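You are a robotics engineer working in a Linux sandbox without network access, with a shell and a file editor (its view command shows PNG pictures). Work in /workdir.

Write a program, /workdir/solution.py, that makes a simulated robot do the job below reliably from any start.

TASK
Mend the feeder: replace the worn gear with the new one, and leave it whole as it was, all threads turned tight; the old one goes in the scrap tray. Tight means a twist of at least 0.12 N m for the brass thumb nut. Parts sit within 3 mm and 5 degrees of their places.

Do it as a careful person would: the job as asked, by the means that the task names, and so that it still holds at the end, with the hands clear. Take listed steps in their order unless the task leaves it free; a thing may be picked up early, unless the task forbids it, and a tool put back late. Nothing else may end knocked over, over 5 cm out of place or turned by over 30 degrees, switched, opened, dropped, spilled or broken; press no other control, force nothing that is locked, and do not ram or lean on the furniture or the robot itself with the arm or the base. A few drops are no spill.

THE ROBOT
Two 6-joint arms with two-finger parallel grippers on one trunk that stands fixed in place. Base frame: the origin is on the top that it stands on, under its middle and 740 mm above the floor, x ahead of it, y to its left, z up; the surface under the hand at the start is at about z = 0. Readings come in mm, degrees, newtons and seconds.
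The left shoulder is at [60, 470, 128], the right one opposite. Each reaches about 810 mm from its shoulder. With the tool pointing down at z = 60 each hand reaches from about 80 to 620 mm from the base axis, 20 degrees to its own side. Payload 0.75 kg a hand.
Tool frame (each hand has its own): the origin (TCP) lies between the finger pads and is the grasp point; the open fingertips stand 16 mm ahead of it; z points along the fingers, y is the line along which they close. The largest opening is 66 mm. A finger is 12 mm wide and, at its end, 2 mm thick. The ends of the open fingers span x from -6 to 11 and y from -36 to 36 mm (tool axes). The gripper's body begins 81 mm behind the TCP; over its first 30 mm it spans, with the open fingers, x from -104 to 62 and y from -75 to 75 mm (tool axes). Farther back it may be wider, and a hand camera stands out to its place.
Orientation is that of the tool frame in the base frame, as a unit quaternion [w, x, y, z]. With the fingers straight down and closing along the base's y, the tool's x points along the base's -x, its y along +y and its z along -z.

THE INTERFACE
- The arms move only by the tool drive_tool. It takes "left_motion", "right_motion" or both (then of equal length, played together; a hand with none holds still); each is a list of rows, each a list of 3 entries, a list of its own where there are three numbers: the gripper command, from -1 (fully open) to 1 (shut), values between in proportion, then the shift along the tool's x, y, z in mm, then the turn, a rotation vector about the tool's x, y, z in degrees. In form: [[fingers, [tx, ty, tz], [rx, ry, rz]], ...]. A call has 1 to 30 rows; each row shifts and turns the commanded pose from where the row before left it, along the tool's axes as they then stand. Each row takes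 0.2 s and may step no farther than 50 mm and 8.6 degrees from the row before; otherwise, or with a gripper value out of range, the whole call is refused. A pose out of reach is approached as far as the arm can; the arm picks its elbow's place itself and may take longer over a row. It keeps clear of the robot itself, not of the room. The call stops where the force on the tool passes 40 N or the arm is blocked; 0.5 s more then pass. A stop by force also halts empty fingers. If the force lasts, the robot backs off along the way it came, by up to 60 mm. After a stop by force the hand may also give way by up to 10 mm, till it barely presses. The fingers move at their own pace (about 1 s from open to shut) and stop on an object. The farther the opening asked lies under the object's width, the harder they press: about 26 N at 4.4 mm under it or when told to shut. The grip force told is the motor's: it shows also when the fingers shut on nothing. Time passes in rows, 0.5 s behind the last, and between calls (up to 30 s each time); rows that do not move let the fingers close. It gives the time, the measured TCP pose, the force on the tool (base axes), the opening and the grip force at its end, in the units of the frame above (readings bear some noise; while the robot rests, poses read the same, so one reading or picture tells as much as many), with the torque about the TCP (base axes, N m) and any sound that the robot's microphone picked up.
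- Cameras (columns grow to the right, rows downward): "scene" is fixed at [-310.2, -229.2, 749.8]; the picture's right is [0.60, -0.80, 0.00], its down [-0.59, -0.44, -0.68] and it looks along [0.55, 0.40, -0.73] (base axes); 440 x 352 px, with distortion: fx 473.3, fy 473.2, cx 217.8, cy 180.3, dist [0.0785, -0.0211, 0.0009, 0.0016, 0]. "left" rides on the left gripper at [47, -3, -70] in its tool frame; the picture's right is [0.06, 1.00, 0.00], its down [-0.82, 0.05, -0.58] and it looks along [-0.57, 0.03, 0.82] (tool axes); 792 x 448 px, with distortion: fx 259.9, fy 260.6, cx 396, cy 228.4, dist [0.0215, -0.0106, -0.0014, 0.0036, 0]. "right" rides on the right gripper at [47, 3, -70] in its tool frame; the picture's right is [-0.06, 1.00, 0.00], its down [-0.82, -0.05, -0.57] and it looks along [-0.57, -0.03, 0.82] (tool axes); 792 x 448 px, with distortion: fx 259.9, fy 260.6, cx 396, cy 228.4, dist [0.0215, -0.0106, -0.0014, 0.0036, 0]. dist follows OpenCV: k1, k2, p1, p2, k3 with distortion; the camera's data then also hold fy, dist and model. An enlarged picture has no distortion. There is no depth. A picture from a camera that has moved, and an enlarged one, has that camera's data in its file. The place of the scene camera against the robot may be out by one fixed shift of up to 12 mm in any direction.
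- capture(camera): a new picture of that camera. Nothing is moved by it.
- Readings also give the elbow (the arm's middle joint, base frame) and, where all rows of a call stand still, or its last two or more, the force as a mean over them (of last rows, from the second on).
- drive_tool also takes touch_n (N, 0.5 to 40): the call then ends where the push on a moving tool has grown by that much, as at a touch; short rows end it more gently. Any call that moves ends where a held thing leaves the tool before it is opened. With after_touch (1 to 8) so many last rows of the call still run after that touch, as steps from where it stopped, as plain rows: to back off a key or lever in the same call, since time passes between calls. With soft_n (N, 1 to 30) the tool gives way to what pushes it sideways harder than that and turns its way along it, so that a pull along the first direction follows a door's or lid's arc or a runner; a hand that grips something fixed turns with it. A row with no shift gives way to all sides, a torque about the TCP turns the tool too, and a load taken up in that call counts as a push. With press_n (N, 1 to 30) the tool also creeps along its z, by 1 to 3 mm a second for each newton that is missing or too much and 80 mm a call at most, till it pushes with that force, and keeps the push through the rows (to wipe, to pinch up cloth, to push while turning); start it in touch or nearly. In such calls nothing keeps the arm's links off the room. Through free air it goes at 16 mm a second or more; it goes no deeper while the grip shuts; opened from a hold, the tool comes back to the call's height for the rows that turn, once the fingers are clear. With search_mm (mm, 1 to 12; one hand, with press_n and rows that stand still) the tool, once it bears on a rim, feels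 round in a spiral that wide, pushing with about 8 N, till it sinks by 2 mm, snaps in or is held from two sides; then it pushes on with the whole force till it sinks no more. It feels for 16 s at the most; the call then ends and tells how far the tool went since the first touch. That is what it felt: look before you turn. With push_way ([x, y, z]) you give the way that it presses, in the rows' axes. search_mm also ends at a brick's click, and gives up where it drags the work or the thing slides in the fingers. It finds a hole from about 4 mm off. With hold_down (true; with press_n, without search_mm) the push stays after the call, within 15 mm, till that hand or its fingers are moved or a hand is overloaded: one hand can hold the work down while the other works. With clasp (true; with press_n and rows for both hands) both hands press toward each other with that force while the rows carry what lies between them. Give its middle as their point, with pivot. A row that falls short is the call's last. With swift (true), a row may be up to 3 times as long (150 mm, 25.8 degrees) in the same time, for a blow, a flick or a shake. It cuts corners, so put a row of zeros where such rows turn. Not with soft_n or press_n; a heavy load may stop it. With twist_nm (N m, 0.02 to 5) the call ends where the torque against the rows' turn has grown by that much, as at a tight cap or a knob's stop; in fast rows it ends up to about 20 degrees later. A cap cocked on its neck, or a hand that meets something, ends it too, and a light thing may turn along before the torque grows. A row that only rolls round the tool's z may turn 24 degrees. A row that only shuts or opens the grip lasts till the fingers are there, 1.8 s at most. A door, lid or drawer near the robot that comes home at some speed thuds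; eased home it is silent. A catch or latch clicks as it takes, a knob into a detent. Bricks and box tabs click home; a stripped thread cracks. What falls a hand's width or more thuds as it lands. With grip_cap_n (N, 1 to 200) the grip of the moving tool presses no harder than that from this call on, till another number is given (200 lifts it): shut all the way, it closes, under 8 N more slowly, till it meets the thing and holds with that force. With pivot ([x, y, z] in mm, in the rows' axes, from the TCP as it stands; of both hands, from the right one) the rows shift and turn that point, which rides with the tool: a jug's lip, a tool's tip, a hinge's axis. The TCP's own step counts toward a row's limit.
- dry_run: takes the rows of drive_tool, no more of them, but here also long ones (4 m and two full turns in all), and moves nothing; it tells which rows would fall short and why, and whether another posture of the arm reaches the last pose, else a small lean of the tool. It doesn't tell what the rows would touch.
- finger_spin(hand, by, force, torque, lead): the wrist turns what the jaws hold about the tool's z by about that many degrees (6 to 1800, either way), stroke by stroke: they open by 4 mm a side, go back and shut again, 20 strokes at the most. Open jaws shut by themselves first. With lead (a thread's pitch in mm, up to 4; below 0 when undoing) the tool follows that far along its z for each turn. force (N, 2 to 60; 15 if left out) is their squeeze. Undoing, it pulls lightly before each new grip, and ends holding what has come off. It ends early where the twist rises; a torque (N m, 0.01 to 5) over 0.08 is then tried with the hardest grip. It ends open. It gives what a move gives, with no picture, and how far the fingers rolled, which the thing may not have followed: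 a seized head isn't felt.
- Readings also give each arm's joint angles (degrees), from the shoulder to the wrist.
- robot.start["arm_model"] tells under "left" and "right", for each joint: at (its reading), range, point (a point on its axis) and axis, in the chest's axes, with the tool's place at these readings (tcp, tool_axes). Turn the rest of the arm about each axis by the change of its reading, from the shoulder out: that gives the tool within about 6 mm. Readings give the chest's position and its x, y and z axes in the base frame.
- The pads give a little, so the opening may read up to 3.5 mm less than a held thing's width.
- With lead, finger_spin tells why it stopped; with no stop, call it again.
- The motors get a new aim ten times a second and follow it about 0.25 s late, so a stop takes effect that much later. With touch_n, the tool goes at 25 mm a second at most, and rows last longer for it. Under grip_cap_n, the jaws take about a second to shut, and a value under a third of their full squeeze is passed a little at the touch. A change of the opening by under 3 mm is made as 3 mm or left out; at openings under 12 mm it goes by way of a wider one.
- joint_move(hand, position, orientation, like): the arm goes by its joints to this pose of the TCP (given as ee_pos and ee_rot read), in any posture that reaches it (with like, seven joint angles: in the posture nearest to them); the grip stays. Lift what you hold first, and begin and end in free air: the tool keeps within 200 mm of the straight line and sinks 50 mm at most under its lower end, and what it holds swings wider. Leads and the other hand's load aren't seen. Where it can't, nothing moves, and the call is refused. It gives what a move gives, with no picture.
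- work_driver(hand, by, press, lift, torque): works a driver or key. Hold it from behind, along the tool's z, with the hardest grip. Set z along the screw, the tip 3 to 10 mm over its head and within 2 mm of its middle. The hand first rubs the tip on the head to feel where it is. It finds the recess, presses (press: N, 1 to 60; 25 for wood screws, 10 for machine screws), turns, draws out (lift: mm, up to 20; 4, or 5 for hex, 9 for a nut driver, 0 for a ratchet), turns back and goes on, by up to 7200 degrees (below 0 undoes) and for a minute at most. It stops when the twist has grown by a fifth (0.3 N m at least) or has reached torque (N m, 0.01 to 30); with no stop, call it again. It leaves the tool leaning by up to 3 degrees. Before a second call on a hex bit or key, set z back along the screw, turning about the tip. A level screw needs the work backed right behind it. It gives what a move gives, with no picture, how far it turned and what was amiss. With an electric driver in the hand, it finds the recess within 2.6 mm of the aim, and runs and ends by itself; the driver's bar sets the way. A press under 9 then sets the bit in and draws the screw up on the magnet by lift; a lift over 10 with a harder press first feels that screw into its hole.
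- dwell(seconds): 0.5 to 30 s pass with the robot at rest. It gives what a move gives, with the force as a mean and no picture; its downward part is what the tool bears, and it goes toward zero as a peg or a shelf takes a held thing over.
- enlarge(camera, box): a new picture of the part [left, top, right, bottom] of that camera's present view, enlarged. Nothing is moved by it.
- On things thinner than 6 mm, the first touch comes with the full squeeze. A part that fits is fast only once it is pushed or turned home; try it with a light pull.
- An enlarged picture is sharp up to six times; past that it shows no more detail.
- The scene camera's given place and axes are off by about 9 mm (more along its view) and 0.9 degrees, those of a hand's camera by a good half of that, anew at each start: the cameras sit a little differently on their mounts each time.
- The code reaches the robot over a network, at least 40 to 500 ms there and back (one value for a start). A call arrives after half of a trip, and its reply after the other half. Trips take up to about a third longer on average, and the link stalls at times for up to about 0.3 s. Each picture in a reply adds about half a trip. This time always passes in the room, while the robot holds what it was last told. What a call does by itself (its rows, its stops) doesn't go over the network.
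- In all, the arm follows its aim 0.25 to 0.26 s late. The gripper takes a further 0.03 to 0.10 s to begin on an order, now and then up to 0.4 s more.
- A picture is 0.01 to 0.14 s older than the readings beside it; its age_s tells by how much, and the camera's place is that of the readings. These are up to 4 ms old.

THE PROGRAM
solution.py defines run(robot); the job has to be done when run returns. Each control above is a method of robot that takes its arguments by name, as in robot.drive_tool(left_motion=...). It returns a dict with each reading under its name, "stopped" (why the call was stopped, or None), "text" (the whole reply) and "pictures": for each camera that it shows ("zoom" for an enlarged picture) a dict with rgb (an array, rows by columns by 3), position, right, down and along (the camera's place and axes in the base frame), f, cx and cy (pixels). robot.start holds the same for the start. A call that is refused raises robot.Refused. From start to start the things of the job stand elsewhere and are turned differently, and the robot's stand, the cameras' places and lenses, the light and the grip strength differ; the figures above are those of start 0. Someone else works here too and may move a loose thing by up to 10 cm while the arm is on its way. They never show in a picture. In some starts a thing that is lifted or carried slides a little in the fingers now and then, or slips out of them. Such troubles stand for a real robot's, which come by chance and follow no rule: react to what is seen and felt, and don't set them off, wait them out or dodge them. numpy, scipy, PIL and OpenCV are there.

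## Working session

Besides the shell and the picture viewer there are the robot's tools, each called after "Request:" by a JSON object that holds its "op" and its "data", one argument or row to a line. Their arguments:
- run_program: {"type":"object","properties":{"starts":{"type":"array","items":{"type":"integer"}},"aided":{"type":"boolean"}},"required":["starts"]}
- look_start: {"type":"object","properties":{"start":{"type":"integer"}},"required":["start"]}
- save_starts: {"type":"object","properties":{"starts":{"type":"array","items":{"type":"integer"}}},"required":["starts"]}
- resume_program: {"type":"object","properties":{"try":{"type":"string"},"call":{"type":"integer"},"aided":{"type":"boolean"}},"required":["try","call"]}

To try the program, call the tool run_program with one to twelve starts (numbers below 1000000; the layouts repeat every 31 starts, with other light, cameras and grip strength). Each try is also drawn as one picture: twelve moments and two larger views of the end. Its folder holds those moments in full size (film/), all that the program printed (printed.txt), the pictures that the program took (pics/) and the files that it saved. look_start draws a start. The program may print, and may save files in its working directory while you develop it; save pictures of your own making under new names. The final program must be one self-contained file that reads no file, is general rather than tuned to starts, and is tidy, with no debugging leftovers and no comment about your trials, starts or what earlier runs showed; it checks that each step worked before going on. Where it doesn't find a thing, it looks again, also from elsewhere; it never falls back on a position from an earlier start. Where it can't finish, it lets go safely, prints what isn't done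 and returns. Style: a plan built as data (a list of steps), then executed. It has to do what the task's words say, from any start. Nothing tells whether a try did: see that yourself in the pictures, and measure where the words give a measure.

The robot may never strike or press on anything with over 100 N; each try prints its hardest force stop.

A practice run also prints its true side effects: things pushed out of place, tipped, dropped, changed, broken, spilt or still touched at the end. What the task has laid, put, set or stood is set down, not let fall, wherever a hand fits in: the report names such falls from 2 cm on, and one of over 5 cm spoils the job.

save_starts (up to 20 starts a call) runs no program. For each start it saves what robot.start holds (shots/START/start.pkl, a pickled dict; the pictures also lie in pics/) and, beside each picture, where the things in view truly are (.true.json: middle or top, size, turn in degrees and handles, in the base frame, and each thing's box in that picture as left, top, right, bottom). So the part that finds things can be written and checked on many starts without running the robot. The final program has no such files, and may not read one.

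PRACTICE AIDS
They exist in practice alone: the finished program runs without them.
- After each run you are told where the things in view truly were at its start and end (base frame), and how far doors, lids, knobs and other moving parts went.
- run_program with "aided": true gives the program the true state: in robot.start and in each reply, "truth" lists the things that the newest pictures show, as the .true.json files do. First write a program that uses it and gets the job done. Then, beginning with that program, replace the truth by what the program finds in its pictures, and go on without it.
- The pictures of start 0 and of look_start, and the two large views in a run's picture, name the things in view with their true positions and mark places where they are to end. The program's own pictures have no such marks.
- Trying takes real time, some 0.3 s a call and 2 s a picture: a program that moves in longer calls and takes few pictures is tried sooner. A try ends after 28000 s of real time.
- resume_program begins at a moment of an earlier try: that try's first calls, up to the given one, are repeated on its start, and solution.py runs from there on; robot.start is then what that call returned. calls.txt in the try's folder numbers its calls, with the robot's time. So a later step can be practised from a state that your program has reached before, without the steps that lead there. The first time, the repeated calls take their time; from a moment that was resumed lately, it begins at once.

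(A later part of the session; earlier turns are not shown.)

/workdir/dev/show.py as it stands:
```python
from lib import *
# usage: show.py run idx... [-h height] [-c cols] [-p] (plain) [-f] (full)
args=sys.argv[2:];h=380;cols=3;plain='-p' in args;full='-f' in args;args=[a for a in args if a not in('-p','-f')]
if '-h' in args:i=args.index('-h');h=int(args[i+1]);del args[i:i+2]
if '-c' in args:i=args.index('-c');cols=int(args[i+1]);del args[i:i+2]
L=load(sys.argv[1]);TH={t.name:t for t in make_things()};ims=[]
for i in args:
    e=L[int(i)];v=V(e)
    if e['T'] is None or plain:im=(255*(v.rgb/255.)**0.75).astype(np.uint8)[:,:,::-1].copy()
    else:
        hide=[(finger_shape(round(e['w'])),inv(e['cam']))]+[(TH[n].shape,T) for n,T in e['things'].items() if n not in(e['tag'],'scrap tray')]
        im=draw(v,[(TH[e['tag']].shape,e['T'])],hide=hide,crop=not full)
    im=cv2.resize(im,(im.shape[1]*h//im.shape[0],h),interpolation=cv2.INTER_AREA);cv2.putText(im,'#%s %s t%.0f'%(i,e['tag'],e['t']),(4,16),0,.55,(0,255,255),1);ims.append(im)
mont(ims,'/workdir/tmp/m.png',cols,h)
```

```bash
cd /workdir; grep -v "lower\|route\|sighting\|TEXT\|  overview" runs/063_start74/debug.txt | cut -c1-230 | head -170
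```

```text
247 board {'name': 'spares board', 'centre': [154.0, 252.0, 8.0], 'size': [150.0, 130.0, 15.0], 'yaw': -126.0, 'tilt': 0, 'foot_top_z': [0.0, 15.0]}
250 == step 3 set_aside ('first nut',) call 2
259 !! PROP first nut 2.66 [132.01 175.27] [] 10.02 #0
275    truth [([193.0, 63.0, 93.0], -63.0, 0), ([119.0, 167.0, 7.0], 24.0, 0)]
321   identify first nut [  0.9    0.9    0.51   0.51   0.44   0.44 159.31 159.31   6.03   6.03 -12.43 -12.43] [124.36 167.41  -0.01] 0.27 #7
321   first nut 3 0.91 [ 0.    0.03 -0.04 -0.11 -0.04  0.78] at [124.34 167.38  -0.04] #8
325   first nut 10 0.93 [-1.14 -0.09  0.3  -0.3  -0.39 -6.19] at [125.38 166.89   0.26] #9
325   mark 0.94
325    found [125.39 166.82   7.26] lean 0.59 from feeder [-160.54  -21.05    7.06]
325   grip cost 3.59 slant 0.00 rest 0 to False room 7.97
334   first nut 25 0.90 [-0.2  -0.27  0.57  0.4  -0.14  8.62] at [125.68 167.02   0.83] #10
336   first nut 6 0.91 [-0.5  -0.24 -0.13 -0.06  0.49 -6.23] at [126.23 166.99   0.7 ] #11
347     STOPPED stopped in row 2 (left hand): the force on the tool passed its limit at 40 N (the readings are from after the stop); the commanded pose is now the measured one [126.54 165.25  25.79]
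347   take first nut [-0.3   1.88 -2.09  0.67 -0.03 -0.17] 2.80
348   opening 23.30
351   in hand first nut 0.85 [-0.6   0.04  0.36 -0.01  1.81 -0.  ] #12
353 == step 3 set_aside ('first nut',) call 58
359 !! PROP first nut 2.41 [215.23 225.69] [] 9.02 #13
366    truth [([193.0, 63.0, 93.0], -63.0, 0), ([215.0, 219.0, 16.0], 136.0, 0)]
408   identify first nut [  0.86   0.55   0.55   0.52   0.52   0.4   98.25  22.49  22.49   6.7    6.7  -20.36] [224.53 216.41   7.21] 17.31 #20
408   first nut 3 0.95 [-0.06 -0.03  0.95 -0.16  0.11  1.15] at [224.33 216.63   8.11] #21
412   first nut 10 0.79 [-1.11  0.07  2.1  -0.04  0.06  0.43] at [224.79 217.49  10.29] #22
412   mark 0.79
412    found [223.07 218.63  16.97] lean 17.20 from feeder [-163.     89.5    16.69]
412   grip cost 0.70 slant 17.20 rest 0 to False room 9.17
420   first nut 25 0.57 [ 0.05 -1.06 -0.09 -0.09 -0.14  5.39] at [224.28 218.34   9.91] #23
464   identify first nut [  0.86   0.62   0.62   0.58   0.58   0.42 130.81  52.47  52.47  29.43  29.43 -17.52] [222.38 216.1    7.46] 14.61 #30
464   first nut 3 0.96 [ 0.03 -0.06  0.59 -0.34  0.15  6.07] at [222.33 216.3    8.01] #31
467   first nut 10 0.80 [-0.94 -0.56  0.94 -0.15  0.13  6.14] at [223.31 216.43   9.07] #32
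467   mark 0.98
467    found [222.49 217.99  15.85] lean 14.60 from feeder [-162.69   88.69   15.57]
467   grip cost 0.89 slant 14.60 rest 0 to False room 11.30
474   first nut 25 0.58 [-0.24 -1.13  0.81 -0.22 -0.1   4.8 ] at [224.08 217.39   9.79] #33
517   identify first nut [  0.88   0.58   0.58   0.57   0.57   0.45 108.83  35.37  35.37  26.9   26.9  -11.19] [223.58 217.11   7.23] 14.38 #40
517   first nut 3 0.98 [-0.06 -0.15  0.36 -0.41  0.49  8.16] at [223.51 217.32   7.55] #41
521   first nut 10 0.79 [-1.32  0.26 -0.25 -0.41  0.5   7.99] at [224.85 217.58   7.54] #42
521   mark 0.98
521    found [223.4  218.49  14.33] lean 14.11 from feeder [-162.72   89.73   14.05]
521   grip cost 4.27 slant 14.11 rest 0 to False room 10.93
530   first nut 25 0.53 [ 2.1   0.37 -0.99  0.1   0.12  5.5 ] at [223.29 216.27   6.36] #43
577   identify first nut [ 0.6   0.6   0.58  0.58  0.46  0.46 36.17 36.17 32.92 32.92 -7.59 -7.59] [221.51 216.86   0.96] 2.17 #50
577   first nut 3 0.55 [-0.04 -0.19 -0.78  0.14  0.24  3.48] at [221.64 217.01   0.18] #51
581   first nut 10 0.47 [-0.1  -0.94  4.8   0.1   0.13  1.11] at [222.19 217.79   4.98] #52
581   mark 0.90
581    found [222.17 217.84  11.98] lean 0.44 from feeder [-162.69   88.34   11.7 ]
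581   grip cost 0.19 slant 0.00 rest 0 to False room 13.96
588   first nut 25 0.92 [ 1.36 -1.45  5.76 -0.18 -0.48  1.26] at [221.75 219.78  10.73] #53
590   first nut 6 0.94 [-0.48 -0.09 -0.54  0.14 -0.08  1.36] at [222.2  219.61  10.19] #54
595   take first nut [-0.33 -0.36  0.83 -0.33 -0.24  0.02] -1.20
596   opening 22.90
598   in hand first nut 0.86 [-0.14 -0.08 -0.11 -0.03  0.91  0.  ] #55
600 == step 3 set_aside ('first nut',) call 175
604 !! PROP first nut 1.62 [181.15 178.78] [] 9.96 #56
616    truth [([193.0, 63.0, 93.0], -63.0, 0), ([181.0, 172.0, 16.0], 160.0, 0)]
660   identify first nut [  0.87   0.63   0.63   0.56   0.56   0.43  93.77  54.52  54.52  21.79  21.79 -14.89] [186.46 168.15   5.55] 15.05 #63
660   first nut 3 0.95 [ 0.02 -0.09  0.49 -0.29 -0.05  0.18] at [186.58 168.3    6.01] #64
664   first nut 10 0.80 [-0.01 -1.06  0.43  0.53 -0.72  0.86] at [187.65 168.55   6.31] #65
664   mark 0.98
664    found [188.19 170.22  13.09] lean 14.46 from feeder [-135.39   36.6    12.87]
664   grip cost 170.56 slant 14.46 rest 0 to False room 0.19
674   first nut 25 0.59 [ 0.07 -0.75  4.4  -0.47  0.12 -3.46] at [188.71 169.77  10.47] #66
722   identify first nut [  0.6    0.6    0.51   0.51   0.42   0.42  44.92  44.92   4.44   4.44 -17.6  -17.6 ] [192.55 164.2    0.57] 43.94 #73
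722   first nut 3 0.61 [ 0.06 -0.23 -0.02  0.12  0.33  0.27] at [192.49 164.25   0.32] #74
728   first nut 10 0.42 [ 0.43  2.65  4.18 -0.49 -4.1   0.84] at [191.61 164.77   5.17] #75
728   mark 1.07
728    found [189.41 168.98  10.31] lean 42.79 from feeder [-133.73   37.13   10.1 ]
728   grip cost 309.92 slant 16.00 rest 43 to 0.00 room -2.61
737   first nut 25 0.56 [ 0.62  3.49  6.28 -0.7  -9.12 -9.88] at [190.5  166.08  12.17] #76
786   identify first nut [  0.6    0.6    0.58   0.58   0.6    0.45  44.49  44.49  28.51  28.51  22.24 -10.42] [193.87 165.7    0.05] 43.32 #83
786   first nut 3 0.61 [-0.07 -0.29 -0.36  0.06  0.41  0.44] at [193.95 165.7   -0.43] #84
792   first nut 10 0.39 [-0.62  2.97  4.18  0.12 -0.75 -5.9 ] at [193.85 166.6    4.66] #85
796   identify first nut [   0.34    0.29    0.31    0.26    0.22    0.22  -65.77  -76.33  -77.3  -101.87 -114.42 -114.42] [360.98 246.46   3.3 ] 43.66 #86
802   identify first nut [   0.3     0.3     0.3     0.3     0.23    0.17  -63.19  -63.19  -84.78  -84.78 -116.11 -143.81] [357.42   7.91  11.89] 89.75 #87
834   identify first nut [  0.91   0.91   0.6    0.6    0.44   0.44 152.3  152.3   43.41  43.41 -15.49 -15.49] [186.76 172.65   9.19] 0.71 #88
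834   first nut 3 0.91 [ 0.07 -0.08  0.64 -0.31  0.14 -4.04] at [186.65 172.63   9.83] #89
839   first nut 10 0.95 [-0.41  0.58 -0.04 -0.52 -0.02 -4.05] at [187.36 172.69   9.79] #90
839   mark 1.04
839    found [187.44 172.62  16.79] lean 0.83 from feeder [-137.88   37.     16.57]
839   grip cost 2.73 slant 0.00 rest 0 to False room 14.69
849   first nut 25 0.92 [-0.47  0.6  -0.13  0.13  0.03  0.07] at [188.11 172.78   9.66] #91
852   first nut 6 0.91 [-0.09  0.1   0.23  0.25 -0.11 -4.03] at [188.24 172.8    9.88] #92
858   take first nut [ 0.44  0.56  1.15 -0.1  -0.26  0.06] 1.70
859   opening 23.30
861   in hand first nut 0.83 [-0.32  0.06  0.09 -0.17 -0.01 -0.  ] #93
864 == step 3 set_aside ('first nut',) call 280
867 !! PROP first nut 2.50 [109.47 191.65] [] 9.99 #94
875    truth [([193.0, 63.0, 93.0], -63.0, 0), ([97.0, 184.0, 9.0], 153.0, 14)]
924   identify first nut [  0.9    0.71   0.71   0.59   0.59   0.55 166.36  81.02  81.02  35.79  35.79   9.54] [102.76 186.08   1.75] 13.75 #101
924   first nut 3 0.93 [ 0.32 -0.09 -0.26 -0.01 -1.06  2.31] at [102.89 185.82   1.44] #102
930   first nut 10 0.92 [0.64 1.04 1.06 0.1  0.04 2.42] at [103.97 185.58   2.62] #103
930   mark 1.07
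930    found [103.11 184.21   9.43] lean 13.36 from feeder [-186.08  -33.15    9.21]
930   grip cost 1.65 slant 13.36 rest 0 to False room 10.81
939   first nut 25 0.94 [-0.13  0.33 -0.91  0.11  0.15  2.69] at [104.3  186.03   1.82] #104
943   first nut 6 0.93 [ 0.12 -0.12 -0.3  -0.46  0.21  2.47] at [104.29 185.93   1.49] #105
948   take first nut [-0.63  0.16  0.93 -0.65  0.01 -0.08] -0.60
950   opening 23.30
952   in hand first nut 0.84 [-0.37  0.06  0.05 -0.04 -0.54 -0.  ] #106
954 == step 3 set_aside ('first nut',) call 325
958 !! PROP first nut 4.85 [195.97 199.18] [] 10.13 #107
965    truth [([193.0, 63.0, 93.0], -63.0, 0), ([196.0, 192.0, 16.0], 177.0, 0)]
1010   identify first nut [  0.84   0.59   0.59   0.52   0.52   0.43 104.26  39.48  39.48   7.4    7.4  -14.87] [204.74 189.29   8.12] 15.06 #114
1010   first nut 3 0.98 [ 0.14 -0.06 -0.45  0.32 -0.29  2.88] at [204.71 189.3    7.66] #115
1016   first nut 10 0.74 [-0.6  -0.59  0.11 -0.54  0.5   2.22] at [205.46 189.65   7.8 ] #116
1016   mark 0.67
1016    found [204.36 191.11  14.56] lean 15.12 from feeder [-146.8    60.43   14.32]
1016   grip cost 0.62 slant 15.12 rest 0 to False room 11.06
1024   first nut 25 0.56 [-0.42 -0.27  1.95 -0.25 -0.16  5.65] at [205.65 190.16   9.74] #117
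1072   identify first nut [  0.85   0.59   0.59   0.55   0.55   0.44  88.79  36.65  36.65  19.81  19.81 -12.41] [203.08 188.16   8.37] 17.78 #124
1072   first nut 3 0.93 [-0.22 -0.26  0.91 -1.35  0.73 -0.66] at [203.37 188.44   9.25] #125
1076   first nut 10 0.69 [-0.89 -0.35  0.43 -0.08 -0.1  -0.34] at [204.18 188.17   9.85] #126
1076   mark 0.97
1076    found [203.66 190.23  16.52] lean 17.64 from feeder [-146.33   59.4    16.28]
1076   grip cost 1.64 slant 17.64 rest 0 to False room 9.02
1085   first nut 25 0.58 [ 0.36 -1.75 -0.01 -0.31  0.03  0.4 ] at [205.27 189.54   9.5 ] #127
1130   identify first nut [  0.89   0.66   0.66   0.6    0.6    0.46 117.08  53.65  53.65  42.07  42.07  -9.42] [203.93 189.28   7.7 ] 13.93 #134
1130   first nut 3 0.98 [ 0.06 -0.08 -0.01 -0.03 -0.05 -0.51] at [203.92 189.38   7.66] #135
1134   first nut 10 0.81 [-0.58 -0.56 -0.22 -0.01 -0.06 -0.61] at [204.73 189.47   7.5 ] #136
1134   mark 0.70
1134    found [204.04 190.99  14.3 ] lean 13.81 from feeder [-146.84   60.08   14.05]
1134   grip cost 3.13 slant 13.81 rest 0 to False room 10.09
1143   first nut 25 0.62 [ 0.33 -0.58  2.92  0.09 -0.43  4.23] at [204.5  190.76  10.2 ] #137
1147   first nut 6 0.34 [-0.16 -0.21 -0.14  0.09 -0.26  4.57] at [204.76 190.81  10.06] #138
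1195   identify first nut [  0.87   0.61   0.61   0.62   0.62   0.48 109.17  45.7   45.7   43.05  43.05  -4.38] [201.18 188.28   6.03] 15.66 #145
1195   first nut 3 0.92 [ 0.2  -0.6  -1.38 -0.8  -0.27 -4.34] at [201.62 188.26   4.57] #146
1200   first nut 10 0.78 [-0.18 -1.05  2.1  -0.6  -0.27 -4.52] at [202.79 188.87   6.52] #147
1200   mark 1.31
1200    found [203.11 190.61  13.3 ] lean 14.58 from feeder [-146.91   59.08   13.06]
1200   grip cost 1.60 slant 14.58 rest 0 to False room 11.40
1207   first nut 25 0.55 [-0.25 -0.83  4.03 -1.15  0.28  9.24] at [203.83 189.84  10.39] #148
1254   identify first nut [  0.59   0.59   0.56   0.56   0.44   0.44  40.24  40.24  23.54  23.54 -12.73 -12.73] [208.46 184.61  -1.11] 43.00 #155
1254   first nut 3 0.61 [ 0.24 -0.23 -0.39 -0.03 -1.13 -1.21] at [208.36 184.39  -1.55] #156
1259   first nut 10 0.39 [-0.12  3.09  4.82 -0.08 -3.59  1.16] at [207.83 185.29   4.08] #157
1263   identify first nut [  0.39   0.35   0.35   0.29   0.27   0.27 -40.02 -63.1  -68.03 -90.31 -94.79 -95.6 ] [357.62 271.84  10.78] 91.16 #158
1296   identify first nut [  0.93   0.93   0.57   0.57   0.46   0.46 164.54 164.54  31.31  31.31  -9.47  -9.47] [201.49 192.57   9.21] 0.70 #159
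1296   first nut 3 0.93 [ 0.04 -0.13  0.58 -0.2   0.18 11.73] at [201.36 192.53   9.79] #160
1301   first nut 10 0.94 [-0.4   0.93  0.24 -0.31  0.33 11.87] at [202.3  192.92  10.03] #161
1301   mark 1.11
1301    found [202.36 192.86  17.03] lean 0.72 from feeder [-149.27   59.43   16.78]
1301   grip cost 0.09 slant 0.00 rest 0 to False room 14.93
1308   first nut 25 0.93 [ 0.37  1.14  0.42  0.07 -0.23 -2.76] at [203.44 192.54  10.43] #162
1312   first nut 6 0.91 [-0.18  0.28 -0.77  0.08 -0.22 -2.94] at [203.71 192.71   9.66] #163
1318   take first nut [-0.19 -0.11  0.01 -0.69 -0.44  0.  ] 1.40
1319   opening 23.30
1322   in hand first nut 0.85 [-0.59  0.02 -0.09  0.25  1.45 -0.  ] #164
1324 == step 3 set_aside ('first nut',) call 478
1328 !! PROP first nut 4.77 [ 91.68 204.57] [] 10.27 #165
1339    truth [([193.0, 63.0, 93.0], -63.0, 0), ([79.0, 197.0, 9.0], 110.0, 14)]
1386   identify first nut [  0.9    0.68   0.68   0.61   0.61   0.5  168.38  69.29  69.29  47.18  47.18  -0.31] [ 85.26 198.9    1.45] 14.15 #172
1386   first nut 3 0.89 [-0.    0.    0.02 -0.   -0.02  0.07] at [ 85.26 198.9    1.48] #173
1391   first nut 10 0.92 [ 0.27  0.7   0.54  0.22 -0.75 -9.93] at [ 85.93 198.69   2.08] #174
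1391   mark 1.14
1391    found [ 84.97 197.33   8.88] lean 13.74 from feeder [-205.95  -43.47    8.64]
1391   grip cost 1.04 slant 13.74 rest 0 to False room 11.28
1398   first nut 25 0.93 [-0.71  0.24  0.15  0.03 -0.23 -9.69] at [ 85.96 199.39   2.37] #175
1400   first nut 6 0.94 [ 0.65 -0.09 -0.7  -0.64  0.83  4.84] at [ 86.14 198.88   1.58] #176
1407   take first nut [-0.67 -0.34  0.51 -0.57 -0.13 -0.3 ] -0.50
1408   opening 23.70
1411   in hand first nut 0.83 [-0.2   0.08  0.17 -0.3   1.31  0.  ] #177
1411   place first nut 6.61 (array([108., 132.]), np.float64(-90.00000000000001))
1416   in hand first nut 0.78 [-0.02  0.01 -0.09 -0.08  0.54 -0.  ] #178
1416   room 28.78 #179
1424   down first nut [108.58 132.56  -0.02] 0.09
1429   first nut 5 0.91 [-0.23 -0.46 -0.18 -0.04  0.12  4.8 ] at [108.1  132.68  -0.08] #180
```

```bash
cd /workdir/dev; python3 show.py 063_start74 20 22 23 50 52 53 73 88
```

```text
(no output)
```

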